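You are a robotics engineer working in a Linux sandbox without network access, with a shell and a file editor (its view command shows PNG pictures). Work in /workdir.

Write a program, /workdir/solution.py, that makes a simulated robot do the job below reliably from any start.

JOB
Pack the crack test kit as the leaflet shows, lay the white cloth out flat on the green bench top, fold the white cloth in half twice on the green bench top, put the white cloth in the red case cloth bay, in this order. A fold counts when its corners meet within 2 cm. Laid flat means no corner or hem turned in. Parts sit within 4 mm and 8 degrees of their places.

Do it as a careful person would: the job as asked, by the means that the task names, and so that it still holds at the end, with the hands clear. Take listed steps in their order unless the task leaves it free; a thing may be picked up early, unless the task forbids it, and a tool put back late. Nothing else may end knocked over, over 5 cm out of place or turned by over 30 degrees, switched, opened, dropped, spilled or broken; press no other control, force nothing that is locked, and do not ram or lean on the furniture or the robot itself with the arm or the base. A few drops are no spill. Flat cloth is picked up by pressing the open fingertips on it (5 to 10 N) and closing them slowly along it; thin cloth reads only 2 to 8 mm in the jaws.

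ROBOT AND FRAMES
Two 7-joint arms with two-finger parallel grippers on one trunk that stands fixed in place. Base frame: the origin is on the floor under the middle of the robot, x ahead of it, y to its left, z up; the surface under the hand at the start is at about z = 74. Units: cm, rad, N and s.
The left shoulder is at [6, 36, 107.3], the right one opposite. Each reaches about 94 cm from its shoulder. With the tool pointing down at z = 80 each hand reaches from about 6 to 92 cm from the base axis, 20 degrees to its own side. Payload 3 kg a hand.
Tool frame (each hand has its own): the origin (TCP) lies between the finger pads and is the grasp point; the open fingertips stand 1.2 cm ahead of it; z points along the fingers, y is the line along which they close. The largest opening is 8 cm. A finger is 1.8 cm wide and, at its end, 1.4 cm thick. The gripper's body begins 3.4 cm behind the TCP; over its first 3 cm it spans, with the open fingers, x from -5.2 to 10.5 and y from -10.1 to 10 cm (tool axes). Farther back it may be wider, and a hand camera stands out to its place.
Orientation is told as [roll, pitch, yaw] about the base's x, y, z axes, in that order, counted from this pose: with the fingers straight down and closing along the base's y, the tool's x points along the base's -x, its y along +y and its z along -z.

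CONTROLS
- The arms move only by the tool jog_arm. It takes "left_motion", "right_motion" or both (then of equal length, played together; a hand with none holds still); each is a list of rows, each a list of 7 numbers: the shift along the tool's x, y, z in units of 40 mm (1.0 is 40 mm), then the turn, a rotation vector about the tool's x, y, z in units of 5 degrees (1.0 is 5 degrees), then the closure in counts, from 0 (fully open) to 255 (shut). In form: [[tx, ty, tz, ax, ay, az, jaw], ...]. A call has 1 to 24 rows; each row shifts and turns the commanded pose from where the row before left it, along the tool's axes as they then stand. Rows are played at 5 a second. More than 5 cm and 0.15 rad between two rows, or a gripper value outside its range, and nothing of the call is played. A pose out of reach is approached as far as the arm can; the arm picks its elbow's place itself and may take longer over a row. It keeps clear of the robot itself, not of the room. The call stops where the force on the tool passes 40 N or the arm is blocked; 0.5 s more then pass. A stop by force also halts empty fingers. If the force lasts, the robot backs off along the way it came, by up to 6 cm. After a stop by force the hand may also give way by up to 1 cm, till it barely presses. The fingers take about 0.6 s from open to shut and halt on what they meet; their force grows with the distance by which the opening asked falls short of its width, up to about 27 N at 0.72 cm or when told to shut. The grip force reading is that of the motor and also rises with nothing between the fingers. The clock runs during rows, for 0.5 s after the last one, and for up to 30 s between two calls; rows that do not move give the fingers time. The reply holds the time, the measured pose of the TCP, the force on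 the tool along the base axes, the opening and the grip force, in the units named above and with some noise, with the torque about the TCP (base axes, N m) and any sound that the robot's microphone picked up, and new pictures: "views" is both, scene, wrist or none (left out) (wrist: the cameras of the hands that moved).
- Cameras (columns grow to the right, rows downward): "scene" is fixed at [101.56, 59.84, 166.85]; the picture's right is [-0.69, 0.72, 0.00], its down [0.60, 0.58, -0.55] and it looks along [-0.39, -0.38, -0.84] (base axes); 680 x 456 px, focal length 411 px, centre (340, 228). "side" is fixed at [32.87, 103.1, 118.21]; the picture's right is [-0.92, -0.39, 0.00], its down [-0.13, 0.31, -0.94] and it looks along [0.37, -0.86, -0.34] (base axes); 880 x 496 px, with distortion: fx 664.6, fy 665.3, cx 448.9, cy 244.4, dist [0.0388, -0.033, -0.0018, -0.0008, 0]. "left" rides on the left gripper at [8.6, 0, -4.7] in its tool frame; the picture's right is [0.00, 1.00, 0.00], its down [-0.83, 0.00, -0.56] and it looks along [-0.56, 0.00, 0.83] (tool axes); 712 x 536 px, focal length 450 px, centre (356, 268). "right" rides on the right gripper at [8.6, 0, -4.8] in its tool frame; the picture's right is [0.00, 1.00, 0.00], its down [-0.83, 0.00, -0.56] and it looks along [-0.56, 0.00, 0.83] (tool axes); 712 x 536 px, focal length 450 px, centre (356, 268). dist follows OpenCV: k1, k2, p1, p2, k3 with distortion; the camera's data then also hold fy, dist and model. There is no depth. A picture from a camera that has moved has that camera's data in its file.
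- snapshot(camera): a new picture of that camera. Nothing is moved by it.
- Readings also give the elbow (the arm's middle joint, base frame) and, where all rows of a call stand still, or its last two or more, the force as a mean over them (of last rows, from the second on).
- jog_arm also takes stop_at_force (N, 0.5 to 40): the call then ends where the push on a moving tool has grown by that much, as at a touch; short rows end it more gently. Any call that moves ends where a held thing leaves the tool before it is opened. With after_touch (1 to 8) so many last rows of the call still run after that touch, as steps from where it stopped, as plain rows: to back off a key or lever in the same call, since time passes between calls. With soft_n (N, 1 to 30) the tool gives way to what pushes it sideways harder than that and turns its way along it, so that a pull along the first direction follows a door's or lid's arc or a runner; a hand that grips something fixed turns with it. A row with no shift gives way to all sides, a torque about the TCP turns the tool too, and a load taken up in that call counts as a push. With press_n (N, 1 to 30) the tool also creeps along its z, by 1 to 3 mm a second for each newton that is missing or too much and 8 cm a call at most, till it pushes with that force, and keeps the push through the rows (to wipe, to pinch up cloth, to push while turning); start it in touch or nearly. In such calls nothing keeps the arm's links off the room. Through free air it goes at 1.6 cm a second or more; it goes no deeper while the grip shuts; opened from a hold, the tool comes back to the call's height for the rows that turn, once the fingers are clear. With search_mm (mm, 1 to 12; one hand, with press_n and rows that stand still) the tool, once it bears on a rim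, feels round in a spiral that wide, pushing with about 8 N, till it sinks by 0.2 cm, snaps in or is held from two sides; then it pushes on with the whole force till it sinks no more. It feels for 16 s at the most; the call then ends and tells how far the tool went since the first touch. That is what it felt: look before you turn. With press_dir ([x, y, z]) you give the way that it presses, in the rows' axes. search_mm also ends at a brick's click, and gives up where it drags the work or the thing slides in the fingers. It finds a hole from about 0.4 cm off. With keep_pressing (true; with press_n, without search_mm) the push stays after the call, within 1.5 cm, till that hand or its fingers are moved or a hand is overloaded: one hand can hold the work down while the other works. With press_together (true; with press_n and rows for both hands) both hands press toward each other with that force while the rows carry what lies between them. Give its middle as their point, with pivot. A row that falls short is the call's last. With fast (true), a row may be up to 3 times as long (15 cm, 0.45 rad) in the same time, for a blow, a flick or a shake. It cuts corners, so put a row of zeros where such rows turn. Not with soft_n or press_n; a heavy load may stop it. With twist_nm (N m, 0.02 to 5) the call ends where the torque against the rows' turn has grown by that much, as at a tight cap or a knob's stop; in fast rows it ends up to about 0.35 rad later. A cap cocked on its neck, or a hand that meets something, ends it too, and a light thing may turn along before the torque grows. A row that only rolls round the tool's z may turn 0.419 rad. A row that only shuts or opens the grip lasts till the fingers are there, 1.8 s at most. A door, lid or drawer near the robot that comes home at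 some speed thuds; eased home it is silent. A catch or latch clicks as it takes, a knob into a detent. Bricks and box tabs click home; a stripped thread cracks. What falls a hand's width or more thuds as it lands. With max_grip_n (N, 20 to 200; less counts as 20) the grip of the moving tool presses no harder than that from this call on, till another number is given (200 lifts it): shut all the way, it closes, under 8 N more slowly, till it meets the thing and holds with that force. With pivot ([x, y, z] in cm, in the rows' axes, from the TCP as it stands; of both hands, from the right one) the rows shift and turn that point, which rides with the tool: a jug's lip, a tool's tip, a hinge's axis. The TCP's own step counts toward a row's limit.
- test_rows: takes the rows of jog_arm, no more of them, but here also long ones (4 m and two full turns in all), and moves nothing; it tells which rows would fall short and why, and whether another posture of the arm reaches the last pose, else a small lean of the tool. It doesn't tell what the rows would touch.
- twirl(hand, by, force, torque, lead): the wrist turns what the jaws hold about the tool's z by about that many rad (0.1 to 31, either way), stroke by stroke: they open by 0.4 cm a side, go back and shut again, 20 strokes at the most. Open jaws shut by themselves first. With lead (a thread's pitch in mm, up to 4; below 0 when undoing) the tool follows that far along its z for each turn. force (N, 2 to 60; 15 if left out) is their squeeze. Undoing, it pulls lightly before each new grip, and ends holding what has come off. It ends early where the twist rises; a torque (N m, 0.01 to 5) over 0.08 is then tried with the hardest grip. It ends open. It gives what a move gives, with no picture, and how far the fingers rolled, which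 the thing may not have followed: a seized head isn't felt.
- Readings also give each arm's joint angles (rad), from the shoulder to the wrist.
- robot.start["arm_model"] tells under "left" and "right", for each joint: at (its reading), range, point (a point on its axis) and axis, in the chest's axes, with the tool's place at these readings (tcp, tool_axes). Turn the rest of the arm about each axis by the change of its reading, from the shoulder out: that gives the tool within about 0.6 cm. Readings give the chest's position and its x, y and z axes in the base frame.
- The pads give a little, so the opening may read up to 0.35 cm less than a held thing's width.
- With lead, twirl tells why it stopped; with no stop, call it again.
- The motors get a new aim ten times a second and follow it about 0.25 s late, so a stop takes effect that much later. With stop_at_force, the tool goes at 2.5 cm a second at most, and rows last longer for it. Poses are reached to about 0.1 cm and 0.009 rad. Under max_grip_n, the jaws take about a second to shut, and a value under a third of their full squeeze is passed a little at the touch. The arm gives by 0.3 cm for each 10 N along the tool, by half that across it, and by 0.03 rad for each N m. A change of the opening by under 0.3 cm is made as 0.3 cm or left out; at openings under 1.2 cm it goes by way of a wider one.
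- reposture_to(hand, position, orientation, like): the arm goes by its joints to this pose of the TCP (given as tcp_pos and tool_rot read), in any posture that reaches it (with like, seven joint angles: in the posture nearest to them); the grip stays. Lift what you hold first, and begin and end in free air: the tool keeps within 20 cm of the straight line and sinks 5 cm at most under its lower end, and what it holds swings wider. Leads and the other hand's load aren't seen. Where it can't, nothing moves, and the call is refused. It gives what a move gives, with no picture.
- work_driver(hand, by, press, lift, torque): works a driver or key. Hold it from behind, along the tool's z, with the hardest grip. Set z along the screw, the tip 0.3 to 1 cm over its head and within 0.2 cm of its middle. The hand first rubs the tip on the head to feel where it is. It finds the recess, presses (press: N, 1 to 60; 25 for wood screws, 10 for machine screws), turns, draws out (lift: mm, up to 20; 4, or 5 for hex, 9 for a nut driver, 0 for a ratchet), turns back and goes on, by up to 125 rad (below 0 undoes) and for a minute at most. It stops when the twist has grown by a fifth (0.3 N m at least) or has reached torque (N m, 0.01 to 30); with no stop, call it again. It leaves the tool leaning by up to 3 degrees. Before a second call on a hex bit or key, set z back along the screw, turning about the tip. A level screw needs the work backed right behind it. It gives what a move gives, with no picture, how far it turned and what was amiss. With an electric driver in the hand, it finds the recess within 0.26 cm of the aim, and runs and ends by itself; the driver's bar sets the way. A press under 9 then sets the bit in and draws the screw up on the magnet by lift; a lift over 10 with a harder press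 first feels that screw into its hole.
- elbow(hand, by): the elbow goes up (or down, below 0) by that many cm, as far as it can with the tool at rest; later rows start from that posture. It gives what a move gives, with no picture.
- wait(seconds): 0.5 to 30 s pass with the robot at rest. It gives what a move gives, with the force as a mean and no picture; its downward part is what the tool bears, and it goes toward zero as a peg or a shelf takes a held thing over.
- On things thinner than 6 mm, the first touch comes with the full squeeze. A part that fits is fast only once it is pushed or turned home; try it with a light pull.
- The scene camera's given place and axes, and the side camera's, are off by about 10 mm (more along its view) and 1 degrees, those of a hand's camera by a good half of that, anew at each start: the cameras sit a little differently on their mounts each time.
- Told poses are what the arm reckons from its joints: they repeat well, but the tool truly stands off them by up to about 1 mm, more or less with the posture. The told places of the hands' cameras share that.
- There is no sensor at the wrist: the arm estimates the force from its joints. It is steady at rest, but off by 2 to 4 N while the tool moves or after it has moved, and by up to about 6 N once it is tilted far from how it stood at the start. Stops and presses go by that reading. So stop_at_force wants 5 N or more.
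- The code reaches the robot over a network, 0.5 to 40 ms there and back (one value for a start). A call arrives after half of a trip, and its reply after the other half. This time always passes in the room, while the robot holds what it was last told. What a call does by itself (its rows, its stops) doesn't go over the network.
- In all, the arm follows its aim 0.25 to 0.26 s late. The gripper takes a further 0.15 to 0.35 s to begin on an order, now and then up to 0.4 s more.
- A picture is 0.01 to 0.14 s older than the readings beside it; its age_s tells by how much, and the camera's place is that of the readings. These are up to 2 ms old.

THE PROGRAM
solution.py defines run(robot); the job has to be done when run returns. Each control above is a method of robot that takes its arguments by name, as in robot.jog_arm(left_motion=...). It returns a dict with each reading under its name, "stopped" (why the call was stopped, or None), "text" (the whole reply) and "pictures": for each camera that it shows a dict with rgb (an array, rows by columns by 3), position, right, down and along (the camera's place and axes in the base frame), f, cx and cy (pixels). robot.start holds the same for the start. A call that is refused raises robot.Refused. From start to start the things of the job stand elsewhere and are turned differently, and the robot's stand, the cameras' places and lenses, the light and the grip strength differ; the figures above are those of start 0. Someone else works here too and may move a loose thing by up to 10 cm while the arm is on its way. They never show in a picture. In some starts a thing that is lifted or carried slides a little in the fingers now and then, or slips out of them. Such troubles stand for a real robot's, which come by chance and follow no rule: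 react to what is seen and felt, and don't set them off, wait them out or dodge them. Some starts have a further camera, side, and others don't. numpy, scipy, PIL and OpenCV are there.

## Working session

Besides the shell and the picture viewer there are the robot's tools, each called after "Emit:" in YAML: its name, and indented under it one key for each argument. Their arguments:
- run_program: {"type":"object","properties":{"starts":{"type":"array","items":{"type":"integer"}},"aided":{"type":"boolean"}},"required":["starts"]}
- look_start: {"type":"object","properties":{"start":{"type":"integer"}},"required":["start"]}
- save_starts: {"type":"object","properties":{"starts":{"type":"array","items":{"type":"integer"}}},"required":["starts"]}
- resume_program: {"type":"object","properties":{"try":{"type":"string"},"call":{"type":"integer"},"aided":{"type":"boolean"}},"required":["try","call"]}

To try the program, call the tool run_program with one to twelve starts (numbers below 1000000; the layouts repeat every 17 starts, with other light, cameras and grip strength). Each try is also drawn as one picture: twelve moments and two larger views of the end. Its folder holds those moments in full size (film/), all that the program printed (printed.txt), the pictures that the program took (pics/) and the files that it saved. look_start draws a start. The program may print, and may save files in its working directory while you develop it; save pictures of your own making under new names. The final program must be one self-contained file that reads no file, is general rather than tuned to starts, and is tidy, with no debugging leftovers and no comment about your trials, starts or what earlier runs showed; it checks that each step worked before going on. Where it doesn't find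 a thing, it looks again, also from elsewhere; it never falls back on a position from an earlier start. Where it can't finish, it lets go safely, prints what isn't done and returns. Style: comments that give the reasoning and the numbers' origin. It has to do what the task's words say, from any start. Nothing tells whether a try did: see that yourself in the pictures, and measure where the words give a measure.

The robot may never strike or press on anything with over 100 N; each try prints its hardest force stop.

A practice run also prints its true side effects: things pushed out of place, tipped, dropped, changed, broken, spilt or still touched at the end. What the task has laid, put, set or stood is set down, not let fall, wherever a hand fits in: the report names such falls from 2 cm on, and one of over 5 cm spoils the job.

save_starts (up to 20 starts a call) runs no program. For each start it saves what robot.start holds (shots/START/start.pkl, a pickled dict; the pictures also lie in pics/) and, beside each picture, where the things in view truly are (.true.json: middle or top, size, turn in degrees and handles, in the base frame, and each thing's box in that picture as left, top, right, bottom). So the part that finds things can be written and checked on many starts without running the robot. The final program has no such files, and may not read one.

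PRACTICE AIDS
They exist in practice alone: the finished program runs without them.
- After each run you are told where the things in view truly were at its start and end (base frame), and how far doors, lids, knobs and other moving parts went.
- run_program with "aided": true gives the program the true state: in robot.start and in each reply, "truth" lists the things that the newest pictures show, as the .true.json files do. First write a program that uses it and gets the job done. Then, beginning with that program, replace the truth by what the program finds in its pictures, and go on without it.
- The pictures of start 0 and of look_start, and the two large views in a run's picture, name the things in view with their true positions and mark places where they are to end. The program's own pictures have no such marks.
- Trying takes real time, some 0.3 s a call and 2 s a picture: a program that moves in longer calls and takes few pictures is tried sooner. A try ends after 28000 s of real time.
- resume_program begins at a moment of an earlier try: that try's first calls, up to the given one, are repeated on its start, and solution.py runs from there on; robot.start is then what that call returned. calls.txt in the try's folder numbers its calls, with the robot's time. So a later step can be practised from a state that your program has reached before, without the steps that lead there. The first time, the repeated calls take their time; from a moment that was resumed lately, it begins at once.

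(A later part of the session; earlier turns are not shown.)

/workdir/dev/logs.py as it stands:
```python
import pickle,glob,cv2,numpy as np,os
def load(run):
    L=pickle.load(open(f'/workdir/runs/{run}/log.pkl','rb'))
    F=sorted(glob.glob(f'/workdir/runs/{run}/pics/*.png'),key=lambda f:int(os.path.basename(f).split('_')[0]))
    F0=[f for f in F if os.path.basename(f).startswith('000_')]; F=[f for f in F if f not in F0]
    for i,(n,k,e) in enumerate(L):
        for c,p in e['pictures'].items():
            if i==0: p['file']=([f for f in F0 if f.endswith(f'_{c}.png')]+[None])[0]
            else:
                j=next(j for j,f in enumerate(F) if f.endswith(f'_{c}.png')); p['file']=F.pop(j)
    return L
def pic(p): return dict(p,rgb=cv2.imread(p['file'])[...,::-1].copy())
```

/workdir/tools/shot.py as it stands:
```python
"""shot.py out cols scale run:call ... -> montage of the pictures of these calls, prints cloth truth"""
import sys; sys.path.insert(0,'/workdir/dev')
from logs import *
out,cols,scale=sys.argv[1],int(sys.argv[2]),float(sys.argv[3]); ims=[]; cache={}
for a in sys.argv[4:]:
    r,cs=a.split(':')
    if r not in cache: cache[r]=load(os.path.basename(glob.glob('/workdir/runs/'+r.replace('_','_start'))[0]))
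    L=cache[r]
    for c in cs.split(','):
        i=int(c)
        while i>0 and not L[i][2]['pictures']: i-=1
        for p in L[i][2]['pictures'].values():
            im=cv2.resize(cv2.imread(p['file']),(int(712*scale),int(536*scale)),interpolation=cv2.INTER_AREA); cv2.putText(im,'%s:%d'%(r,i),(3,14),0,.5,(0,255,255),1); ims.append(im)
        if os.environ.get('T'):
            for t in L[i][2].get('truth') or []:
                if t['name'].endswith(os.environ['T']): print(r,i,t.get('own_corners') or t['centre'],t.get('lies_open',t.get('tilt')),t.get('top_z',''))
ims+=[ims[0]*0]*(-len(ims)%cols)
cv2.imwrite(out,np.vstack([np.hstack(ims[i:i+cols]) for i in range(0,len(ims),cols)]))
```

Emit:
run_program:
  starts: [191,192,193,194,195,196,197,198,199,200,201,202]
  aided: true

```text
start 191: the program ran to its end; ended at 495 s after 258 calls; force stops 0; side effects: none; picture: runs/070_start191/film.png
truly, at the start (base frame, cm): blue cleaner can middle [42.8, -0.1, 81.5], turned 172.0 degrees; red dye can middle [51.5, 7.1, 81.5], turned 2.0 degrees; white developer can middle [62.9, 5.4, 81.5], turned 22.0 degrees; inspection torch middle [75.2, 5.0, 79.6], turned -5.0 degrees; stand magnifier middle [64.2, -1.6, 76.3], turned -1.0 degrees; brass block brush middle [52.8, -4.5, 76.0], turned -30.0 degrees; white cloth middle [62.6, -30.4, 74.6], its own corners [[51.7, -26.7, 74.2], [41.2, -40.9, 74.1], [74.6, -37.3, 74.1], [84.5, -18.4, 74.1]], 54% lying open; green bench top top [65.5, 0.0, 74.0], turned -90.0 degrees; red case cloth bay top [50.9, 33.8, 74.4], turned -90.0 degrees; red case middle [55.5, 30.0, 76.4], turned -90.0 degrees; test kit leaflet middle [86.5, 30.5, 87.3], turned -93.0 degrees
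truly, at the end (base frame, cm): blue cleaner can middle [67.6, 40.4, 81.9], turned 172.0 degrees; red dye can middle [67.6, 31.0, 81.9], turned 2.0 degrees; white developer can middle [67.5, 21.4, 81.9], turned 21.0 degrees; inspection torch middle [59.8, 18.6, 80.0], turned -5.0 degrees; stand magnifier middle [53.5, 18.6, 76.7], turned -1.0 degrees; brass block brush middle [44.5, 18.7, 76.5], turned -90.0 degrees; white cloth middle [50.5, 34.0, 74.8], its own corners [[59.6, 24.3, 74.8], [58.0, 24.8, 74.5], [57.1, 24.3, 74.7], [58.8, 24.1, 74.8]], 26% lying open; red case cloth bay top [50.9, 33.8, 74.4], turned -90.0 degrees
[-0.1,(-0.5,-0.5),3.4] packed 211 S flat 0.99 strip 1.0/1.1 square 2.3 bay 2.5 t495

start 192: the program ran to its end; ended at 485 s after 249 calls; force stops 0; side effects: none; picture: runs/070_start192/film.png
truly, at the start (base frame, cm): blue cleaner can middle [61.9, 8.2, 81.5], turned 164.0 degrees; red dye can middle [66.8, -1.0, 81.5], turned 25.0 degrees; white developer can middle [44.6, 1.7, 81.5], turned 43.0 degrees; inspection torch middle [54.7, 10.8, 79.6], turned -81.0 degrees; stand magnifier middle [38.5, 15.0, 76.3], turned -17.0 degrees; brass block brush middle [46.7, 11.2, 76.0], turned 71.0 degrees; white cloth middle [59.8, -27.9, 74.6], its own corners [[48.9, -24.7, 74.2], [38.7, -38.7, 74.1], [72.0, -34.5, 74.1], [81.5, -15.5, 74.1]], 53% lying open; green bench top top [65.5, 5.0, 74.0], turned -90.0 degrees; red case cloth bay top [50.9, 38.8, 74.4], turned -90.0 degrees; red case middle [55.5, 35.0, 76.4], turned -90.0 degrees; test kit leaflet middle [85.0, 34.4, 87.3], turned -89.0 degrees
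truly, at the end (base frame, cm): blue cleaner can middle [67.6, 45.5, 81.9], turned 164.0 degrees; red dye can middle [67.6, 35.9, 81.9], turned 25.0 degrees; white developer can middle [67.5, 26.4, 81.9], turned 41.0 degrees; inspection torch middle [59.6, 23.6, 80.0], turned -81.0 degrees; stand magnifier middle [53.4, 23.6, 76.7], turned -85.0 degrees; brass block brush middle [44.7, 23.7, 76.4], turned 90.0 degrees; white cloth middle [50.4, 40.0, 74.8], its own corners [[58.8, 30.9, 74.7], [58.3, 30.2, 74.5], [57.1, 28.8, 75.0], [57.9, 30.4, 74.8]], 27% lying open; green bench top top [65.5, 5.0, 74.0], turned -90.0 degrees; red case cloth bay top [50.9, 38.9, 74.4], turned -90.0 degrees
[-0.1,(-0.2,-0.55),3.4] packed 216 S flat 0.99 strip 0.3/0.9 square 1.9 bay 2.7 t484

start 193: the program ran to its end; ended at 599 s after 341 calls; force stops 0; side effects: none; picture: runs/070_start193/film.png
truly, at the start (base frame, cm): blue cleaner can middle [54.0, 9.9, 81.5], turned -49.0 degrees; red dye can middle [42.7, 7.0, 81.5], turned -95.0 degrees; white developer can middle [77.5, 7.0, 81.5], turned 131.0 degrees; inspection torch middle [63.5, 9.3, 79.6], turned -114.0 degrees; stand magnifier middle [58.0, 0.5, 76.3], turned 123.0 degrees; brass block brush middle [49.6, -3.9, 76.0], turned -47.0 degrees; white cloth middle [62.0, -27.8, 74.6], its own corners [[50.6, -28.3, 74.2], [45.9, -45.3, 74.1], [75.9, -29.8, 74.1], [78.2, -8.7, 74.1]], 54% lying open; green bench top top [70.5, 5.0, 74.0], turned -90.0 degrees; red case cloth bay top [55.9, 38.8, 74.4], turned -90.0 degrees; red case middle [60.5, 35.0, 76.4], turned -90.0 degrees; test kit leaflet middle [91.6, 41.2, 87.3], turned -92.0 degrees
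truly, at the end (base frame, cm): blue cleaner can middle [72.6, 45.5, 81.9], turned -49.0 degrees; red dye can middle [72.5, 35.9, 81.9], turned -95.0 degrees; white developer can middle [72.6, 26.5, 81.9], turned 131.0 degrees; inspection torch middle [64.8, 23.7, 80.0], turned -114.0 degrees; stand magnifier middle [58.6, 23.6, 76.7], turned 123.0 degrees; brass block brush middle [49.6, 23.6, 76.4], turned -90.0 degrees; white cloth middle [55.5, 39.3, 74.8], its own corners [[64.7, 30.3, 74.7], [63.4, 30.2, 74.5], [63.1, 29.6, 74.5], [63.8, 29.4, 74.5]], 27% lying open; green bench top top [70.5, 5.0, 74.0], turned -90.0 degrees; red case cloth bay top [55.9, 38.8, 74.4], turned -90.0 degrees
[(6.9,6.9),(-0.5,-0.5),3.4] packed 332 S flat 0.97 strip 0.5/0.6 square 1.8 bay 1.7 t599

start 194: the program ran to its end; ended at 225 s after 115 calls; force stops 0; side effects: none; picture: runs/070_start194/film.png
truly, at the start (base frame, cm): blue cleaner can middle [54.9, -1.2, 81.5], turned 86.0 degrees; red dye can middle [69.6, -4.2, 81.5], turned 13.0 degrees; white developer can middle [69.9, 4.8, 81.5], turned 13.0 degrees; inspection torch middle [62.4, 0.1, 79.6], turned -160.0 degrees; stand magnifier middle [77.1, -6.0, 76.3], turned -165.0 degrees; brass block brush middle [45.8, 2.7, 76.0], turned -33.0 degrees; white cloth middle [61.4, -36.5, 74.6], its own corners [[50.0, -37.2, 74.2], [45.7, -54.3, 74.1], [75.2, -38.2, 74.1], [77.2, -17.1, 74.1]], 54% lying open; green bench top top [65.5, -5.0, 74.0], turned -90.0 degrees; red case cloth bay top [50.9, 28.8, 74.4], turned -90.0 degrees; red case middle [55.5, 25.0, 76.4], turned -90.0 degrees; test kit leaflet middle [83.9, 32.5, 87.3], turned -91.0 degrees
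truly, at the end (base frame, cm): blue cleaner can middle [67.6, 35.4, 81.9], turned 86.0 degrees; red dye can middle [67.4, 25.9, 81.9], turned 14.0 degrees; white developer can middle [67.5, 16.5, 81.9], turned 1.0 degrees; inspection torch middle [59.7, 13.7, 80.0], turned -148.0 degrees; stand magnifier middle [77.1, -6.0, 76.3], turned -165.0 degrees; brass block brush middle [45.8, 2.7, 76.0], turned -33.0 degrees; white cloth middle [61.4, -36.5, 74.6], its own corners [[50.0, -37.2, 74.2], [45.7, -54.3, 74.1], [75.2, -38.2, 74.1], [77.2, -17.1, 74.1]], 54% lying open; green bench top top [65.5, -5.0, 74.0], turned -90.0 degrees; red case cloth bay top [50.9, 28.8, 74.4], turned -90.0 degrees
Not done: packing the kit, laying the cloth flat, folding it twice, putting it in the bay (no hand can get at the magnifier).
[-0.18,(-0.8,-0.8),3.4] !pack t225

start 195: the program ran to its end; ended at 516 s after 258 calls; force stops 0; side effects: none; picture: runs/070_start195/film.png
truly, at the start (base frame, cm): blue cleaner can middle [53.9, 13.1, 81.5], turned 120.0 degrees; red dye can middle [63.8, 7.8, 81.5], turned -47.0 degrees; white developer can middle [62.3, -0.2, 81.5], turned -178.0 degrees; inspection torch middle [72.0, 5.9, 79.6], turned -177.0 degrees; stand magnifier middle [77.5, -2.4, 76.3], turned 78.0 degrees; brass block brush middle [50.5, 0.2, 76.0], turned 30.0 degrees; white cloth middle [65.1, -22.1, 74.6], its own corners [[53.8, -20.7, 74.2], [46.1, -36.3, 74.1], [78.3, -26.7, 74.1], [84.5, -6.4, 74.1]], 53% lying open; green bench top top [75.5, 5.0, 74.0], turned -90.0 degrees; red case cloth bay top [60.9, 38.8, 74.4], turned -90.0 degrees; red case middle [65.5, 35.0, 76.4], turned -90.0 degrees
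truly, at the end (base frame, cm): blue cleaner can middle [77.6, 45.5, 81.9], turned 120.0 degrees; red dye can middle [77.5, 35.9, 81.9], turned -47.0 degrees; white developer can middle [77.5, 26.4, 81.9], turned -178.0 degrees; inspection torch middle [69.7, 23.6, 80.0], turned -177.0 degrees; stand magnifier middle [63.6, 23.7, 76.7], turned 89.0 degrees; brass block brush middle [54.4, 23.6, 76.5], turned 90.0 degrees; white cloth middle [60.6, 39.6, 74.8], its own corners [[70.2, 30.6, 74.7], [68.6, 30.4, 74.5], [67.8, 30.3, 74.6], [69.5, 30.2, 74.5]], 27% lying open; green bench top top [75.5, 5.0, 74.0], turned -90.0 degrees; red case cloth bay top [60.9, 38.8, 74.4], turned -90.0 degrees
[-0.1,(-0.5,-0.5),4.8] packed 210 S flat 1.0 strip 0.6/1.0 square 2.1 bay 2.4 t516

start 196: the program ran to its end; ended at 482 s after 252 calls; force stops 0; side effects: none; picture: runs/070_start196/film.png
truly, at the start (base frame, cm): blue cleaner can middle [61.4, 10.8, 81.5], turned 91.0 degrees; red dye can middle [79.9, 11.9, 81.5], turned 121.0 degrees; white developer can middle [71.2, 11.0, 81.5], turned 120.0 degrees; inspection torch middle [88.5, 1.8, 79.6], turned -67.0 degrees; stand magnifier middle [67.5, 3.4, 76.3], turned 27.0 degrees; brass block brush middle [48.7, 9.9, 76.0], turned -102.0 degrees; white cloth middle [62.0, -27.2, 74.6], its own corners [[50.7, -25.7, 74.2], [43.2, -41.7, 74.1], [75.2, -31.6, 74.1], [81.2, -11.2, 74.1]], 54% lying open; green bench top top [70.5, 5.0, 74.0], turned -90.0 degrees; red case cloth bay top [55.9, 38.8, 74.4], turned -90.0 degrees; red case middle [60.5, 35.0, 76.4], turned -90.0 degrees
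truly, at the end (base frame, cm): blue cleaner can middle [72.6, 45.5, 81.9], turned 102.0 degrees; red dye can middle [72.5, 35.9, 81.9], turned 98.0 degrees; white developer can middle [72.5, 26.4, 81.9], turned 120.0 degrees; inspection torch middle [64.6, 23.6, 80.0], turned -78.0 degrees; stand magnifier middle [58.5, 23.6, 76.7], turned 27.0 degrees; brass block brush middle [49.7, 23.6, 76.4], turned -90.0 degrees; white cloth middle [56.1, 39.3, 74.8], its own corners [[64.9, 30.9, 74.9], [64.8, 29.6, 74.5], [64.8, 29.8, 74.7], [63.8, 30.2, 74.9]], 27% lying open; green bench top top [70.5, 5.0, 74.0], turned -90.0 degrees; red case cloth bay top [55.9, 38.8, 74.4], turned -90.0 degrees
[(6.9,6.9),(-0.2,-0.55),4.8] packed 217 S flat 0.99 strip 0.4/0.7 square 1.4 bay 1.3 t481

start 197: the program ran to its end; ended at 514 s after 270 calls; force stops 0; side effects: none; picture: runs/070_start197/film.png
truly, at the start (base frame, cm): blue cleaner can middle [46.1, -1.8, 81.5], turned 44.0 degrees; red dye can middle [36.8, -11.2, 81.5], turned -18.0 degrees; white developer can middle [59.7, 1.7, 81.5], turned 50.0 degrees; inspection torch middle [45.9, 5.9, 79.6], turned 58.0 degrees; stand magnifier middle [54.5, -10.5, 76.3], turned 14.0 degrees; brass block brush middle [35.8, 2.9, 76.0], turned 47.0 degrees; white cloth middle [57.4, -35.6, 74.6], its own corners [[47.4, -29.9, 74.2], [34.4, -41.8, 74.1], [68.0, -44.5, 74.1], [81.2, -28.0, 74.1]], 54% lying open; green bench top top [60.5, -5.0, 74.0], turned -90.0 degrees; red case cloth bay top [45.9, 28.8, 74.4], turned -90.0 degrees; test kit leaflet middle [80.9, 36.3, 87.3], turned -90.0 degrees; red case middle [50.5, 25.0, 76.4], turned -90.0 degrees
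truly, at the end (base frame, cm): blue cleaner can middle [62.6, 35.4, 81.9], turned 21.0 degrees; red dye can middle [62.5, 25.9, 81.9], turned -18.0 degrees; white developer can middle [62.5, 16.4, 81.9], turned 50.0 degrees; inspection torch middle [54.7, 13.6, 80.0], turned 70.0 degrees; stand magnifier middle [48.4, 13.6, 76.7], turned 14.0 degrees; brass block brush middle [39.4, 13.6, 76.5], turned 90.0 degrees; white cloth middle [45.4, 29.7, 74.8], its own corners [[53.4, 20.5, 74.8], [52.9, 19.3, 74.5], [53.2, 19.4, 74.6], [52.8, 19.9, 74.8]], 26% lying open; green bench top top [60.5, -5.0, 74.0], turned -90.0 degrees; red case cloth bay top [45.9, 28.8, 74.4], turned -90.0 degrees
[-0.18,(-0.5,-0.5),3.4] packed 245 S flat 0.99 strip 0.4/0.5 square 0.7 bay 1.3 t514

start 198: the program ran to its end; ended at 706 s after 347 calls; force stops 0; side effects: kit cloth is still touched; picture: runs/070_start198/film.png
truly, at the start (base frame, cm): blue cleaner can middle [53.0, -1.3, 81.5], turned 112.0 degrees; red dye can middle [74.9, -15.7, 81.5], turned 174.0 degrees; white developer can middle [67.5, -6.1, 81.5], turned 19.0 degrees; inspection torch middle [44.6, -13.0, 79.6], turned 113.0 degrees; stand magnifier middle [54.1, -12.1, 76.3], turned 167.0 degrees; brass block brush middle [75.2, -3.6, 76.0], turned 17.0 degrees; white cloth middle [65.3, -37.2, 74.6], its own corners [[54.1, -34.5, 74.2], [44.9, -49.4, 74.2], [77.9, -43.1, 74.1], [86.2, -23.5, 74.1]], 54% lying open; green bench top top [70.5, -10.0, 74.0], turned -90.0 degrees; red case cloth bay top [55.9, 23.8, 74.4], turned -90.0 degrees; red case middle [60.5, 20.0, 76.4], turned -90.0 degrees; test kit leaflet middle [91.0, 25.3, 87.3], turned -92.0 degrees
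truly, at the end (base frame, cm): blue cleaner can middle [72.6, 30.5, 81.9], turned 113.0 degrees; red dye can middle [72.5, 21.0, 81.9], turned -140.0 degrees; white developer can middle [72.6, 11.6, 81.9], turned 14.0 degrees; inspection torch middle [64.7, 8.7, 80.0], turned 147.0 degrees; stand magnifier middle [58.5, 8.5, 76.7], turned 166.0 degrees; brass block brush middle [49.7, 8.6, 76.4], turned -90.0 degrees; white cloth middle [36.5, -26.8, 107.9], its own corners [[31.2, -32.6, 103.2], [36.8, -33.1, 97.0], [36.9, -12.6, 106.1], [33.5, -11.9, 106.1]], 19% lying open; green bench top top [70.5, -10.0, 74.0], turned -90.0 degrees; red case cloth bay top [55.9, 23.9, 74.4], turned -90.0 degrees
[-0.1,(-0.8,-0.8),4.8] packed 260 S flat 0.99 strip 0.4/0.5 square 3.6 !check_fold S RuntimeError: cap

start 199: the program ran to its end; ended at 544 s after 295 calls; force stops 0; side effects: none; picture: runs/070_start199/film.png
truly, at the start (base frame, cm): blue cleaner can middle [54.0, -1.4, 81.5], turned -66.0 degrees; red dye can middle [54.6, 13.9, 81.5], turned -123.0 degrees; white developer can middle [75.8, 12.4, 81.5], turned -15.0 degrees; inspection torch middle [85.8, 9.1, 79.6], turned 121.0 degrees; stand magnifier middle [64.3, 3.7, 76.3], turned -21.0 degrees; brass block brush middle [55.1, 5.8, 76.0], turned 104.0 degrees; white cloth middle [61.6, -25.0, 74.6], its own corners [[50.8, -21.2, 74.2], [40.0, -35.1, 74.1], [73.5, -32.0, 74.1], [83.8, -13.5, 74.1]], 54% lying open; green bench top top [70.5, 5.0, 74.0], turned -90.0 degrees; red case cloth bay top [55.9, 38.8, 74.4], turned -90.0 degrees; red case middle [60.5, 35.0, 76.4], turned -90.0 degrees; test kit leaflet middle [89.0, 47.8, 87.3], turned -88.0 degrees
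truly, at the end (base frame, cm): blue cleaner can middle [72.6, 45.4, 81.9], turned -65.0 degrees; red dye can middle [72.5, 35.9, 81.9], turned -123.0 degrees; white developer can middle [72.6, 26.5, 81.9], turned -15.0 degrees; inspection torch middle [64.7, 23.6, 80.0], turned 121.0 degrees; stand magnifier middle [58.4, 23.7, 76.7], turned 25.0 degrees; brass block brush middle [49.7, 23.7, 76.4], turned 90.0 degrees; white cloth middle [59.2, -6.3, 74.1], its own corners [[40.6, 12.3, 74.1], [40.4, -24.8, 74.1], [77.0, -24.8, 75.0], [77.6, 12.2, 74.1]], 100% lying open; green bench top top [70.5, 5.0, 74.0], turned -90.0 degrees; red case cloth bay top [55.9, 38.8, 74.4], turned -90.0 degrees
Not done: folding it twice, putting it in the bay (the first fold was not pinched).
[(6.9,6.9),(-0.5,-0.8),3.4] packed 216 S flat 1.0 flat 1.0 flat 1.0 t544

start 200: the program ran to its end; ended at 486 s after 262 calls; force stops 0; side effects: none; picture: runs/070_start200/film.png
truly, at the start (base frame, cm): blue cleaner can middle [36.2, -4.9, 81.5], turned -161.0 degrees; red dye can middle [50.0, -5.0, 81.5], turned 68.0 degrees; white developer can middle [77.5, -0.8, 81.5], turned -74.0 degrees; inspection torch middle [65.8, -2.4, 79.6], turned -8.0 degrees; stand magnifier middle [69.4, -14.0, 76.3], turned -15.0 degrees; brass block brush middle [49.4, -16.4, 76.0], turned 116.0 degrees; white cloth middle [50.4, -37.6, 74.6], its own corners [[39.1, -35.7, 74.2], [31.2, -51.5, 74.1], [63.5, -42.4, 74.1], [70.1, -22.2, 74.1]], 54% lying open; green bench top top [60.5, -10.0, 74.0], turned -90.0 degrees; red case cloth bay top [45.9, 23.8, 74.4], turned -90.0 degrees; red case middle [50.5, 20.0, 76.4], turned -90.0 degrees; test kit leaflet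 middle [79.3, 27.2, 87.3], turned -89.0 degrees
truly, at the end (base frame, cm): blue cleaner can middle [62.6, 30.5, 81.9], turned -160.0 degrees; red dye can middle [62.6, 21.1, 81.9], turned 68.0 degrees; white developer can middle [62.6, 11.5, 81.9], turned -74.0 degrees; inspection torch middle [54.8, 8.7, 80.0], turned 3.0 degrees; stand magnifier middle [48.6, 8.7, 76.7], turned -15.0 degrees; brass block brush middle [39.6, 8.8, 76.5], turned 90.0 degrees; white cloth middle [45.5, 25.8, 74.8], its own corners [[54.5, 17.9, 74.9], [53.4, 15.3, 74.5], [53.7, 15.5, 74.7], [53.8, 17.5, 74.8]], 27% lying open; green bench top top [60.5, -10.0, 74.0], turned -90.0 degrees; red case cloth bay top [45.9, 23.9, 74.4], turned -90.0 degrees
[-0.18,(-0.2,-0.55),3.4] packed 221 S flat 1.0 strip 0.1/0.2 square 0.8 bay 2.8 t486

start 201: the program ran to its end; ended at 511 s after 272 calls; force stops 0; side effects: none; picture: runs/070_start201/film.png
truly, at the start (base frame, cm): blue cleaner can middle [47.8, 9.8, 81.5], turned -33.0 degrees; red dye can middle [28.6, -4.8, 81.5], turned 111.0 degrees; white developer can middle [57.6, 8.9, 81.5], turned 161.0 degrees; inspection torch middle [46.4, -5.0, 79.6], turned -57.0 degrees; stand magnifier middle [31.2, 6.5, 76.3], turned 35.0 degrees; brass block brush middle [38.3, 2.7, 76.0], turned -9.0 degrees; white cloth middle [51.3, -22.9, 74.6], its own corners [[40.0, -21.6, 74.2], [32.4, -37.3, 74.1], [64.5, -27.2, 74.1], [70.5, -6.8, 74.1]], 54% lying open; green bench top top [55.5, 5.0, 74.0], turned -90.0 degrees; red case cloth bay top [40.9, 38.8, 74.4], turned -90.0 degrees; red case middle [45.5, 35.0, 76.4], turned -90.0 degrees; test kit leaflet middle [74.3, 44.5, 87.3], turned -91.0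 degrees
truly, at the end (base frame, cm): blue cleaner can middle [57.6, 45.4, 81.9], turned -36.0 degrees; red dye can middle [57.5, 35.9, 81.9], turned 117.0 degrees; white developer can middle [57.5, 26.4, 81.9], turned 160.0 degrees; inspection torch middle [49.6, 23.7, 80.0], turned -34.0 degrees; stand magnifier middle [43.5, 23.7, 76.7], turned 37.0 degrees; brass block brush middle [34.6, 23.7, 76.5], turned 91.0 degrees; white cloth middle [40.7, 39.4, 74.8], its own corners [[49.6, 30.7, 75.0], [48.9, 29.8, 74.5], [49.0, 29.8, 74.7], [49.2, 30.2, 75.0]], 26% lying open; green bench top top [55.5, 5.0, 74.0], turned -90.0 degrees; red case cloth bay top [40.9, 38.9, 74.4], turned -90.0 degrees; red case middle [45.5, 35.0, 76.4], turned -90.0 degrees
[-0.1,(6.9,6.9),(-0.5,-0.8),4.8] packed 263 S flat 0.99 strip 0.5/0.6 square 1.2 bay 1.1 t511

start 202: the program ran to its end; ended at 501 s after 263 calls; force stops 0; side effects: none; picture: runs/070_start202/film.png
truly, at the start (base frame, cm): blue cleaner can middle [51.5, 18.0, 81.5], turned -11.0 degrees; red dye can middle [56.6, 4.2, 81.5], turned 56.0 degrees; white developer can middle [76.7, 16.5, 81.5], turned 130.0 degrees; inspection torch middle [65.5, 19.1, 79.6], turned 94.0 degrees; stand magnifier middle [48.1, 8.2, 76.3], turned 114.0 degrees; brass block brush middle [70.7, 7.7, 76.0], turned -67.0 degrees; white cloth middle [60.2, -17.9, 74.6], its own corners [[48.9, -16.2, 74.2], [41.0, -32.0, 74.1], [73.3, -22.6, 74.1], [79.7, -2.3, 74.1]], 53% lying open; green bench top top [65.5, 10.0, 74.0], turned -90.0 degrees; red case cloth bay top [50.9, 43.8, 74.4], turned -90.0 degrees; red case middle [55.5, 40.0, 76.4], turned -90.0 degrees; test kit leaflet middle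 [84.2, 51.2, 87.3], turned -92.0 degrees
truly, at the end (base frame, cm): blue cleaner can middle [67.5, 50.6, 81.9], turned 0.0 degrees; red dye can middle [67.4, 41.0, 81.9], turned 59.0 degrees; white developer can middle [67.6, 31.4, 81.9], turned 130.0 degrees; inspection torch middle [59.6, 28.7, 80.0], turned 94.0 degrees; stand magnifier middle [53.5, 28.6, 76.7], turned 114.0 degrees; brass block brush middle [44.7, 28.7, 76.4], turned -90.0 degrees; white cloth middle [50.0, 44.6, 74.8], its own corners [[58.6, 36.9, 74.8], [57.2, 33.0, 74.5], [57.5, 33.5, 74.8], [56.2, 35.1, 74.9]], 27% lying open; green bench top top [65.5, 10.0, 74.0], turned -90.0 degrees; red case cloth bay top [50.9, 43.9, 74.4], turned -90.0 degrees; red case middle [55.5, 40.0, 76.4], turned -90.0 degrees
[-0.18,(-0.5,-0.5),4.8] packed 234 S flat 1.0 strip 0.5/0.6 square 2.0 bay 4.1 t501
```

```bash
cd /workdir && python /tmp/k8.py 070 && python /tmp/k9.py 070 && python /tmp/k7.py 070 | grep -E "^[0-9]|square|bay" | cut -c1-130
```

```text
070 191 aim [ 0.44  0.06] ins [ 7.34  4.69] U-T pinched [-0.70 -0.15] hang [-0.10 -0.60] strip [ 0.20 -1.10] y [-1.00 -0.10]  0.22 0.22 x57
070 192 aim [ 0.42  0.17] ins [ 7.47  4.59] U-T pinched [-0.63 -0.34] hang [ 0.00 -0.40] strip [ 0.20 -0.90] y [-0.20 -0.10]  0.23 0.21 x55
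070 193 aim [ 0.22  0.17] ins [ 7.00  6.98] U-T pinched [-0.44 -0.25] hang [ 0.10 -0.20] strip [ 0.30  0.40] y [-0.40  0.40]  0.19 0.22 x59
070 195 aim [ 0.21  0.15] ins [ 7.19  4.56] U-T pinched [ 0.29 -0.59] hang [ 0.60 -0.60] strip [ 0.40 -1.00] y [-0.40 -0.20]  0.21 0.21 x65
070 196 aim [ 0.45  0.25] ins [ 7.14  6.67] U-T pinched [-0.90 -0.41] hang [-0.60  0.30] strip [-0.40  0.40] y [ 0.10  0.60]  0.22 0.19 x59
070 197 aim [ 0.40  0.15] ins [ 7.25  4.48] U-T pinched [-0.20 -0.42] hang [ 0.50  0.40] strip [ 0.40 -0.10] y [ 0.20  0.50]  0.23 0.23 x52
070 198 aim [ 0.45  0.17] ins [ 7.10  4.59] U-T pinched [-0.40  0.05] hang [ 0.30 -0.30] strip [ 0.20 -0.40] y [-0.30  0.30]  0.22 0.20 x60
070 200 aim [ 0.62  0.09] ins [ 7.06  4.75] U-T pinched [-0.55  0.12] hang [ 0.00  0.10] strip [ 0.10 -0.10] y [ 0.10  0.20]  0.21 0.21 x51
070 201 aim [ 0.21  0.04] ins [ 7.36  6.89] U-T pinched [-0.10  0.06] hang [-0.10  1.00] strip [ 0.10  0.40] y [ 0.50  0.40]  0.23 0.20 x51
070 202 aim [ 0.44  0.15] ins [ 7.46  4.37] U-T pinched [-0.27 -0.11] hang [ 0.20  0.20] strip [ 0.20  0.00] y [ 0.50  0.60]  0.22 0.22 x55
191 [-0.1,(-0.5,-0.5),3.4]                              0.65 0.71 skew 0.36 
     before t-0.83 w-0.26 s 0.44 r 0.00 u 0.02/ 1.01 | hang t 0.30 w 1.00 s 0.40 r 1.30 u 1.00/ 1.40 | sq t 0.95 w 0.95 s 0.65 r 1.30 u 0.70/ 1.30 max 2.3
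192 [-0.1,(-0.2,-0.55),3.4]                             0.39 0.44 skew 0.57 
     before t-0.74 w-0.01 s 0.09 r 0.00 u-0.10/ 0.80 | hang t-1.15 w 1.15 s 0.35 r 0.65 u 0.80/ 1.30 | sq t-0.30 w 1.00 s 0.60 r 0.30 u 0.50/ 1.10 max 1.9
193 [(6.9,6.9),(-0.5,-0.5),3.4]                         0.38 0.51 skew 0.26 
     before t-0.79 w-0.34 s-0.03 r-0.00 u-0.18/-0.43 | hang t 0.35 w 1.15 s 0.15 r 0.50 u 0.60/ 0.60 | sq t 0.70 w 1.10 s 0.30 r 0.65 u 0.60/ 0.70 max 1.8
195 [-0.1,(-0.5,-0.5),4.8]                              0.47 0.83 skew 0.31 
     before t-0.91 w-0.12 s 0.29 r-0.00 u-0.39/ 0.91 | hang t 0.15 w 1.15 s 0.45 r 1.00 u 0.60/ 1.60 | sq t 0.65 w 0.85 s 0.55 r 1.35 u 0.40/ 1.10 max 2.1
196 [(6.9,6.9),(-0.2,-0.55),4.8]                        0.32 0.43 skew 0.50 
     before t-0.42 w-0.18 s-0.40 r 0.00 u 0.49/-0.33 | hang t-0.40 w 0.40 s-0.50 r-0.75 u 1.10/-0.20 | sq t 0.30 w 0.50 s-0.30 r-0.60 u 1.00/ 0.00 max 1.4
197 [-0.18,(-0.5,-0.5),3.4]                             0.39 0.46 skew 0.15 
     before t-0.43 w-0.16 s-0.45 r-0.00 u-0.21/ 0.08 | hang t-0.55 w 0.65 s-0.75 r-0.25 u 0.90/-0.40 | sq t 0.15 w 0.25 s-0.15 r-0.35 u 0.20/-0.30 max 0.7
198 [-0.1,(-0.8,-0.8),4.8]                              0.34 0.42 skew 0.15 
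     before t-1.26 w-0.26 s-0.05 r-0.00 u-0.19/ 0.39 | hang t-3.30 w 0.90 s 0.40 r 0.90 u 0.50/ 1.10 | sq t-2.15 w 0.75 s 0.45 r 1.35 u 0.50/ 1.00 max 3.6
200 [-0.18,(-0.2,-0.55),3.4]                            0.34 0.50 skew 0.56 
     before t-0.43 w-0.00 s-0.20 r 0.00 u-0.11/ 0.09 | hang t-0.95 w 0.25 s-0.45 r-0.35 u 0.60/-0.70 | sq t-0.05 w 0.35 s-0.25 r-0.20 u 0.50/-0.30 max 0.8
201 [-0.1,(6.9,6.9),(-0.5,-0.8),4.8]                    0.36 0.46 skew 0.30 
     before t-0.69 w 0.01 s-0.49 r 0.00 u-0.12/-0.52 | hang t-0.70 w 0.40 s-0.70 r 0.75 u 0.40/-0.30 | sq t-0.05 w 0.25 s-0.25 r 0.95 u 0.10/-0.40 max 1.2
202 [-0.18,(-0.5,-0.5),4.8]                             0.54 0.43 skew 0.12 
     before t-0.07 w 0.05 s-0.65 r-0.00 u-0.03/ 0.08 | hang t-1.20 w 1.30 s-1.20 r-0.60 u 2.20/-0.20 | sq t-0.30 w 0.80 s-0.80 r-0.80 u 1.20/-0.20 max 2.0
191 [-0.1,(-0.5,-0.5),3.4]  0.65 0.71 |  0.37 calls   222 231
   square    long [ 0.3  0.6 -1.3  0.3]  lat [-1.0 -0.3 -0.0  1.3] max 2.3
   bay pinch long [ 0.3  0.7 -1.3  0.3]  lat [-1.0 -0.2 -0.0  1.2] max 2.2
   bay       long [ 0.1  0.3 -0.4  0.1]  lat [-1.2 -0.4  0.4  1.3] max 2.5
192 [-0.1,(-0.2,-0.55),3.4]  0.39 0.44 |  0.53 calls   213 222
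   square    long [-0.4  0.0 -0.7  0.9]  lat [-0.4  0.1 -0.4  0.7] max 1.9
   bay pinch long [-0.5 -0.0 -0.5  1.0]  lat [-0.5  0.0 -0.4  0.8] max 1.9
   bay       long [-0.8 -0.3 -0.1  1.3]  lat [-0.8  0.1 -0.3  0.9] max 2.7
193 [(6.9,6.9),(-0.5,-0.5),3.4]  0.38 0.51 |  0.32 calls   305 314
   square    long [-0.0  0.8 -1.0  0.4]  lat [-0.6 -0.0 -0.0  0.7] max 1.8
   bay pinch long [-0.1  0.7 -1.0  0.4]  lat [-0.6 -0.1  0.1  0.7] max 1.7
   bay       long [-0.4  0.5 -0.3  0.3]  lat [-1.0 -0.0  0.4  0.6] max 1.7
195 [-0.1,(-0.5,-0.5),4.8]  0.47 0.83 |  0.34 calls   222 231
   square    long [ 0.2  0.5 -1.0  0.4]  lat [-0.9 -0.5  0.1  1.2] max 2.1
   bay pinch long [ 0.1  0.5 -1.1  0.4]  lat [-0.9 -0.5  0.1  1.2] max 2.1
   bay       long [-0.2  0.2 -0.0  0.1]  lat [-1.2 -0.5  0.4  1.2] max 2.4
196 [(6.9,6.9),(-0.2,-0.55),4.8]  0.32 0.43 |  0.35 calls   216 225
   square    long [-0.2  0.6 -0.2 -0.0]  lat [-0.2  0.8 -0.3 -0.3] max 1.4
   bay pinch long [-0.5  0.3 -0.1  0.2]  lat [-0.2  0.9 -0.3 -0.3] max 1.4
   bay       long [-0.8 -0.1  0.5  0.3]  lat [-0.3  0.8 -0.2 -0.2] max 1.3
197 [-0.18,(-0.5,-0.5),3.4]  0.39 0.46 |  0.39 calls   234 243
   square    long [-0.1  0.3 -0.1 -0.0]  lat [ 0.1  0.3 -0.0 -0.3] max 0.7
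   bay pinch long [-0.2  0.3 -0.0  0.1]  lat [ 0.1  0.4 -0.0 -0.3] max 0.7
   bay       long [-0.7 -0.1  0.5  0.4]  lat [-0.3  0.3  0.2 -0.1] max 1.3
198 [-0.1,(-0.8,-0.8),4.8]  0.34 0.42 |  calls   265 274
   square    long [-1.2 -0.9  0.5  1.7]  lat [-0.9 -0.4  0.2  1.2] max 3.6
200 [-0.18,(-0.2,-0.55),3.4]  0.34 0.50 |  0.36 calls   225 235
   square    long [-0.3  0.3 -0.0  0.1]  lat [-0.1  0.4  0.1 -0.2] max 0.8
   bay pinch long [-1.0 -0.4  0.6  0.8]  lat [-0.3  0.4  0.2 -0.2] max 1.8
   bay       long [-1.3 -0.9  1.2  1.1]  lat [-0.7  0.0  0.4  0.1] max 2.8
201 [-0.1,(6.9,6.9),(-0.5,-0.8),4.8]  0.36 0.46 |  0.36 calls   234 245
   square    long [-0.3  0.2  0.0  0.0]  lat [-0.5 -0.4  0.7  0.3] max 1.2
   bay pinch long [-0.4  0.1  0.1  0.2]  lat [-0.5 -0.2  0.5  0.2] max 1.1
   bay       long [-0.6 -0.1  0.3  0.3]  lat [-0.4 -0.0  0.3  0.2] max 1.1
202 [-0.18,(-0.5,-0.5),4.8]  0.54 0.43 |  0.32 calls   227 236
   square    long [-1.0  0.6  0.1  0.1]  lat [-0.2  1.0 -0.3 -0.5] max 2.0
   bay pinch long [-1.9 -0.0  1.0  1.0]  lat [-0.5  1.1 -0.2 -0.5] max 2.9
   bay       long [-2.3 -0.5  1.6  1.1]  lat [-1.2  1.2  0.2 -0.1] max 4.1
```

```bash
cd /workdir && S='s/the force on the tool changed by as much as was asked; the commanded pose now lies on the row.s line, as far along as the tool got/TOUCH/'; tail -16 runs/070_start194/notes.txt | sed "$S" | cut -c1-200; echo; grep -n -A22 "CLOTH flat" runs/070_start199/notes.txt | head -30 | sed "$S" | cut -c1-220; echo; grep -A40 "CLOTH square" runs/070_start198/notes.txt | sed "$S" | cut -c1-200
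```

```text
[92 195s] STOP stopped in row 17 (left hand): TOUCH
[92 195s] lower_into  -> True
[95 197s] is_there  -> True
[95 197s] transfer  -> True
[97 199s] plan_transfer  -> (0.71 P[62.4, 0.1, 82.8] y-0.50 t0.30 r0.00 g4.0 P[59.6, 13.7, 83.2] y-0.30 t0.30 r0.00 g3.2)
[104 208s] find_in_fingers (torch[62.56, 0.23, 76.94] 0.10 False) -> (torch[62.4, 0.27, 77.17] 1.00)
[104 208s] take  -> (torch[62.4, 0.27, 77.17] -)
[106 210s] find_in_fingers (torch[59.56, 13.67, 79.42] 0.15 False) -> (torch[59.62, 13.67, 79.37] 0.70)
[106 210s] Case.fitted  -> (case[55.7, 25.14] -0.007 0.89)
[109 216s] STOP stopped in row 10 (left hand): TOUCH
[109 216s] lower_into  -> True
[112 218s] is_there  -> True
[112 218s] transfer  -> True
[114 221s] plan_transfer  -> None
[114 221s] plan_transfer  -> None
[114 221s] RAISED pack no hand can get at the magnifier

87:[171 302s] CLOTH flat 1.00 [[40.6, 12.3, 74.1], [40.4, -24.8, 74.1], [77.0, -24.8, 75.0], [77.6, 12.2, 74.1]] 1.00 75.20
88-[171 302s] blue_hems  -> (0.08 -0.12 -0.12 0.08)
89-[174 310s] pinch_middle_line  -> False
90-[175 310s] CLOTH pinched 52.5 [[40.6, 12.3, 74.1], [40.4, -24.8, 74.1], [77.0, -24.8, 75.0], [77.6, 12.2, 74.1]] 1.00 75.20
91-[175 310s] widths 4.88 5.03
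92-[180 320s] Sheet.misfit  -> (0.11 0.17 0.48)
93-[180 320s] is_flat  -> True
94-[183 328s] pinch_middle_line  -> False
95-[184 328s] CLOTH pinched 52.5 [[40.6, 12.3, 74.1], [40.4, -24.8, 74.1], [77.0, -24.8, 75.0], [77.6, 12.2, 74.1]] 1.00 75.20
96-[184 328s] widths 4.88 5.00
97-[189 338s] Sheet.misfit  -> (0.02 0.18 0.51)
98-[189 338s] is_flat  -> True
99-[192 345s] pinch_middle_line  -> False
100-[193 345s] CLOTH pinched 52.5 [[40.6, 12.3, 74.1], [40.4, -24.8, 74.1], [77.0, -24.8, 75.0], [77.6, 12.2, 74.1]] 1.00 75.20
101-[193 345s] widths 5.00 4.96
102-[198 355s] Sheet.misfit  -> (0.09 0.10 0.50)
103-[198 355s] is_flat  -> True
104-[201 363s] pinch_middle_line  -> False
105-[202 363s] CLOTH pinched 52.5 [[40.6, 12.3, 74.1], [40.4, -24.8, 74.1], [77.0, -24.8, 75.0], [77.6, 12.2, 74.1]] 1.00 75.20
106-[202 363s] widths 4.88 5.00
107-[207 373s] Sheet.misfit  -> (0.10 0.20 0.51)
108-[207 373s] is_flat  -> True
109-[210 379s] drop_over_bench  -> None
--
112:[212 382s] CLOTH flat 1.00 [[40.6, 12.3, 74.1], [40.4, -24.8, 74.1], [77.0, -24.8, 75.0], [77.6, 12.2, 74.1]] 1.00 75.20
113-[212 382s] blue_hems  -> (0.07 -0.12 -0.12 0.07)
114-[215 390s] pinch_middle_line  -> False
115-[216 390s] CLOTH pinched 52.5 [[40.6, 12.3, 74.1], [40.4, -24.8, 74.1], [77.0, -24.8, 75.0], [77.6, 12.2, 74.1]] 1.00 75.20
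116-[216 390s] widths 5.00 5.00
117-[221 400s] Sheet.misfit  -> (0.08 0.15 0.48)

[274 518s] CLOTH square 3.6 [[53.5, -31.5, 74.3], [51.8, -30.4, 74.1], [50.6, -29.4, 74.2], [53.2, -31.0, 74.3]] 0.28 76.20
[274 518s] Sheet.misfit  -> (0.15 2.38 2.44)
[274 518s] RAISED check_fold the cloth's corners do not meet
[278 526s] drop_over_bench  -> None
[280 529s] Sheet.misfit  -> (18.12 -16.17 2.27)
[280 529s] is_flat  -> False
[280 529s] plan_lift  -> ([-4.0, 0.0] 0.00 {left:P[68.8, -14.1, 75.5] y-0.70 t0.00 r0.00 g3.0 right:P[68.1, -30.4, 75.5] y1.55 t0.00 r0.00 g3.0})
[287 543s] slide (right P[53.5, -21.4, 75.5] y-0.30 t0.00 r0.00 g7.0 ([-4.0, 0.0] 0.00)) -> None
[289 546s] Sheet.misfit  -> (18.79 -16.19 2.39)
[289 546s] is_flat  -> False
[289 546s] plan_lift  -> ([0.0, 0.0] 0.00 {left:P[64.7, -14.5, 75.5] y-0.73 t0.00 r0.00 g3.0 right:P[64.5, -30.4, 75.5] y1.49 t0.00 r0.00 g3.0})
[301 583s] pinch  -> (left)
[304 591s] Sheet.misfit  -> (18.95 -15.25 3.42)
[304 591s] is_flat  -> False
[304 591s] plan_lift  -> ([0.0, 0.0] 0.00 {left:P[50.9, -14.5, 75.5] y0.69 t0.00 r0.00 g5.0 right:P[66.4, -28.7, 75.5] y3.14 t0.00 r0.00 g3.0})
[314 616s] pinch  -> ()
[314 616s] laying_place  -> (31.00 -29.86)
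[316 626s] STOP stopped in row 3 (right hand): TOUCH
[317 627s] STOP stopped in row 3 (right hand): TOUCH
[328 655s] Sheet.misfit  -> (20.56 -3.01 8.73)
[328 655s] is_flat  -> False
[328 655s] plan_lift  -> ([-6.0, 4.0] 0.00 {left:P[70.3, -17.7, 75.5] y-0.47 t0.00 r0.00 g5.0 right:P[73.9, -40.5, 75.5] y0.16 t0.00 r0.00 g5.0})
[335 670s] slide (right P[61.5, -21.4, 75.5] y0.00 t0.00 r0.00 g7.0 ([-6.0, 4.0] 0.00)) -> None
[337 672s] Sheet.misfit  -> (20.42 -2.26 8.83)
[337 672s] is_flat  -> False
[337 672s] plan_lift  -> ([0.0, 0.0] 0.00 {left:P[64.7, -14.1, 75.5] y-0.49 t0.00 r0.00 g5.0 right:P[68.3, -37.1, 75.5] y0.25 t0.00 r0.00 g5.0})
[346 697s] pinch  -> ()
[346 697s] laying_place  -> (31.00 -29.86)
[347 706s] Traceback (most recent call last):
  File "solution.py", line 2127, in run
    try: go(LOG)
         ~~^^^^^
  File "solution.py", line 2185, in run
    LOG.cap = 700; choose(robot); real_run(robot); mark(' t%d' % LOG.t)
                                  ~~~~~~~~^^^^^^^
  File "solution.py", line 2068, in run
    stow_cloth(w)
    ~~~~~~~~~~^^^
  File "solution.py", line 2038, in stow_cloth
    flat = lay_flat(w)
  File "solution.py", line 2162, in h
```

```bash
cd /workdir && grep -n "search_part" runs/070_start194/notes.txt | cut -c1-160; python tools/shot.py view/a.png 3 0.6 070_194:20,22,24 070_199:172,173,174; cat dev/m4_things.py | sed -n 165,260p
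```

```text
12:[24 54s] search_part  -> (blue can[54.94, -1.13, 74.0] 0.86)
13:[24 54s] search_part  -> (red can[69.49, -4.37, 74.0] 0.94)
14:[24 54s] search_part  -> (white can[69.91, 4.64, 74.0] 0.94)
15:[24 54s] search_part  -> (torch[62.42, 0.08, 74.0] 0.78)
16:[24 54s] search_part  -> (torch[54.92, 4.0, 75.7] up[0.91, -0.41, -0.04] 0.24)
17:[24 54s] search_part  -> (magnifier[48.74, 7.54, 74.0] 0.42)
18:[24 54s] search_part  -> (magnifier[79.62, 27.66, 75.98] up[0.97, 0.2, -0.1] 0.51)
19:[24 54s] search_part  -> (brush[45.81, 2.76, 74.0]y0.98 0.94)
20:[30 86s] search_part  -> (magnifier[47.8, 8.08, 74.0] 0.46)
21:[30 86s] search_part  -> (magnifier[66.41, 37.81, 79.98] up[0.99, 0.05, -0.1] 0.64)


def grounds(kind):
    """The colours of bench, case and foam, as far as the part stands out from them."""
    return [colour for colour in ("bench", "red", "dark") if all(colour != section[3] for section in kind.sections)]


def part_spots(kind, feet, axes, eye):
    """Spots on a part, by section, and spots 0.7 cm outside its outline, for many placings of it."""
    if kind.half_length:
        # Of the brush, the block and the tufts unless the other covers them, and spots 1.1 cm off its upright faces.
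        vertical, lengthwise = axes[0, 2], [-3.0, -1.0, 1.0, 3.0]
        beside = [lattice([-5.0, 5.0], [-0.6, 0.6], [3.0]), lattice(lengthwise, [-2.4, 2.4], [3.0]), lattice(lengthwise, [0], [5.1])]
        local = [("wood", lattice([-3.4, -1.2, 1.2, 3.4], [-0.8, 0.8], [2.5, 3.6]))] if vertical[2] > -0.5 else []
        local += [("yellow", lattice(lengthwise, [-0.6, 0.6], [0.4, 1.0]))] if vertical[2] < 0.5 else []
        outside = [spots for spots, up in zip(beside, vertical) if abs(up) < 0.5]
    else:
        # A turned part is taken in axes whose x points away from the eye.
        along, sight = axes[..., 2], feet - eye
        away = unit(sight - dot(sight, along)[:, None] * along) * np.where(dot(sight, along) < 0, 1, -1)[:, None]
        axes = np.stack([away, np.cross(along, away), along], -1)
        local = [(colour, lattice([0], [-0.6 * radius, 0, 0.6 * radius], np.linspace(low + 0.4, high - 0.3, 4)))
                 for low, high, radius, colour in kind.sections]
        outside = [lattice([0], [-radius - 0.7, radius + 0.7], [low, high]) for low, high, radius, _ in kind.sections]
        outside += [circle(kind.width / 2 + 0.7, kind.height + 0.3, np.array([-0.7, 0, 0.7]))[0],
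                    circle(-kind.radius - 0.7, -0.3, np.array([-0.7, 0, 0.7]))[0]]
    local += [(colour, np.vstack(outside)) for colour in grounds(kind)]
    return [(colour, feet[:, None] + points @ axes.transpose(0, 2, 1)) for colour, points in local]


def search_part(kind, views, places, attitude, others):
    """The best supported placing of a part, in that attitude and turned any way, over one of the places
    (points on the surface that bears it)."""
    resting, (low, high, _, colour), height, period = attitude
    middles = places + UP * height
    middles = middles[agreement(views, lambda eye: [(colour, middles[:, None])])[0] > 0.3]
    for other in others:
        middles = middles[other.column.distance(middles * [1, 1, 0]) > 1.0]
    all_axes = np.repeat([turn_z(yaw) @ resting for yaw in np.arange(0, period, 0.15)], len(middles), axis=0)
    feet = np.resize(middles, (len(all_axes), 3)) - all_axes[:, :, 2] * (low + high) / 2
    scores = np.zeros(len(feet))
    for first in range(0, len(feet), 20000):
        some = slice(first, first + 20000)
        inside, outside = np.split(agreement(views, lambda eye: part_spots(kind, feet[some], all_axes[some], eye)), [-len(grounds(kind))])
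        scores[some] = (inside[0] + inside.mean(0)) / 2 * (0.25 + 0.75 * np.minimum(outside.sum(0), 1))
    found = [(None, 0.0)]
    while len(found) < 7 and scores.max(initial=0) > 0.3 and found[-1][1] < 0.8:
        best = scores.argmax()
        guess = Part(kind, feet[best], all_axes[best])
        part, support = max((option.fitted(views, screens=others, reaches=(0.8, 0.5, 0.35, 0.2, 0.1)) for option in guess.lookalikes()),
                            key=lambda fit: fit[1])
        found.append((part, math.sqrt(support * scores[best])))
        scores[np.linalg.norm(feet - feet[best], axis=1) < 0.7] = 0
    return max(found, key=lambda option: option[1])


def attitudes(kind):
    """The ways in which a part can rest, standing first: its axes, the section that shows best, the height
    of that section's middle, and the turn after which it looks the same again."""
    main, foot = kind.sections
    # A part with a wide foot lies with its top a little low.
    sag = 0.0 if kind.radius - kind.width / 2 < 0.25 else math.atan2(kind.radius - kind.width / 2, kind.height - foot[1])
    ways = [((0, 0, 0), main, (main[0] + main[1]) / 2, math.pi if kind.half_length else 0.1),
            ((-math.pi / 2 - sag, 0, 0), main, (kind.radius + main[2]) / 2, 2 * math.pi)]
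    if kind.half_length:
        ways += [((0, math.pi / 2, 0), main, kind.half_length, 2 * math.pi), ((math.pi, 0, 0), foot, kind.height - foot[1] / 2, math.pi)]
    return [(Rotation.from_rotvec(turn).as_matrix(), *rest) for turn, *rest in ways]


@dataclass(frozen=True)
class Case:
    """The case, with the can pockets along its far wall and the small pockets along its right wall."""
    middle: np.ndarray
    yaw: float

    FLOOR, CAN_FOAM, LOW_FOAM, WALL = 74.4, 78.0, 76.4, 78.8
    CAN_POCKETS = [(12.0, -8.55), (12.0, 0.95), (12.0, 10.45)]
    TAGS = [(8.16, y) for _, y in CAN_POCKETS]
    SMALL_POCKETS = {"torch": (4.2, -11.37), "magnifier": (-2.0, -11.37), "brush": (-10.79, -11.37)}
    BAY, BAY_HALF = (-4.5, 3.85), (11.7, 11.35)

    def xy(self, local):
        return self.middle + np.asarray(local) @ turn_z(self.yaw)[:2, :2].T

    def corrected(self, x):
        return Case(self.middle + x[:2], self.yaw + x[2])

    @property
    def columns(self):
        boxes = [((side * 16.35, 0), self.WALL, (0.15, 15.5)) for side in (-1, 1)]
        boxes += [((0, side * 15.35), self.WALL, (16.5, 0.15)) for side in (-1, 1)]
        boxes += [((11.8, 0), self.CAN_FOAM, (4.6, 15.3)), ((-4.6, -11.4), self.LOW_FOAM, (11.7, 3.9))]
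        return [Column(self.xy(middle), top, half, 0.0, self.yaw) for middle, top, half in boxes]

    @property
    def footprint(self):
```

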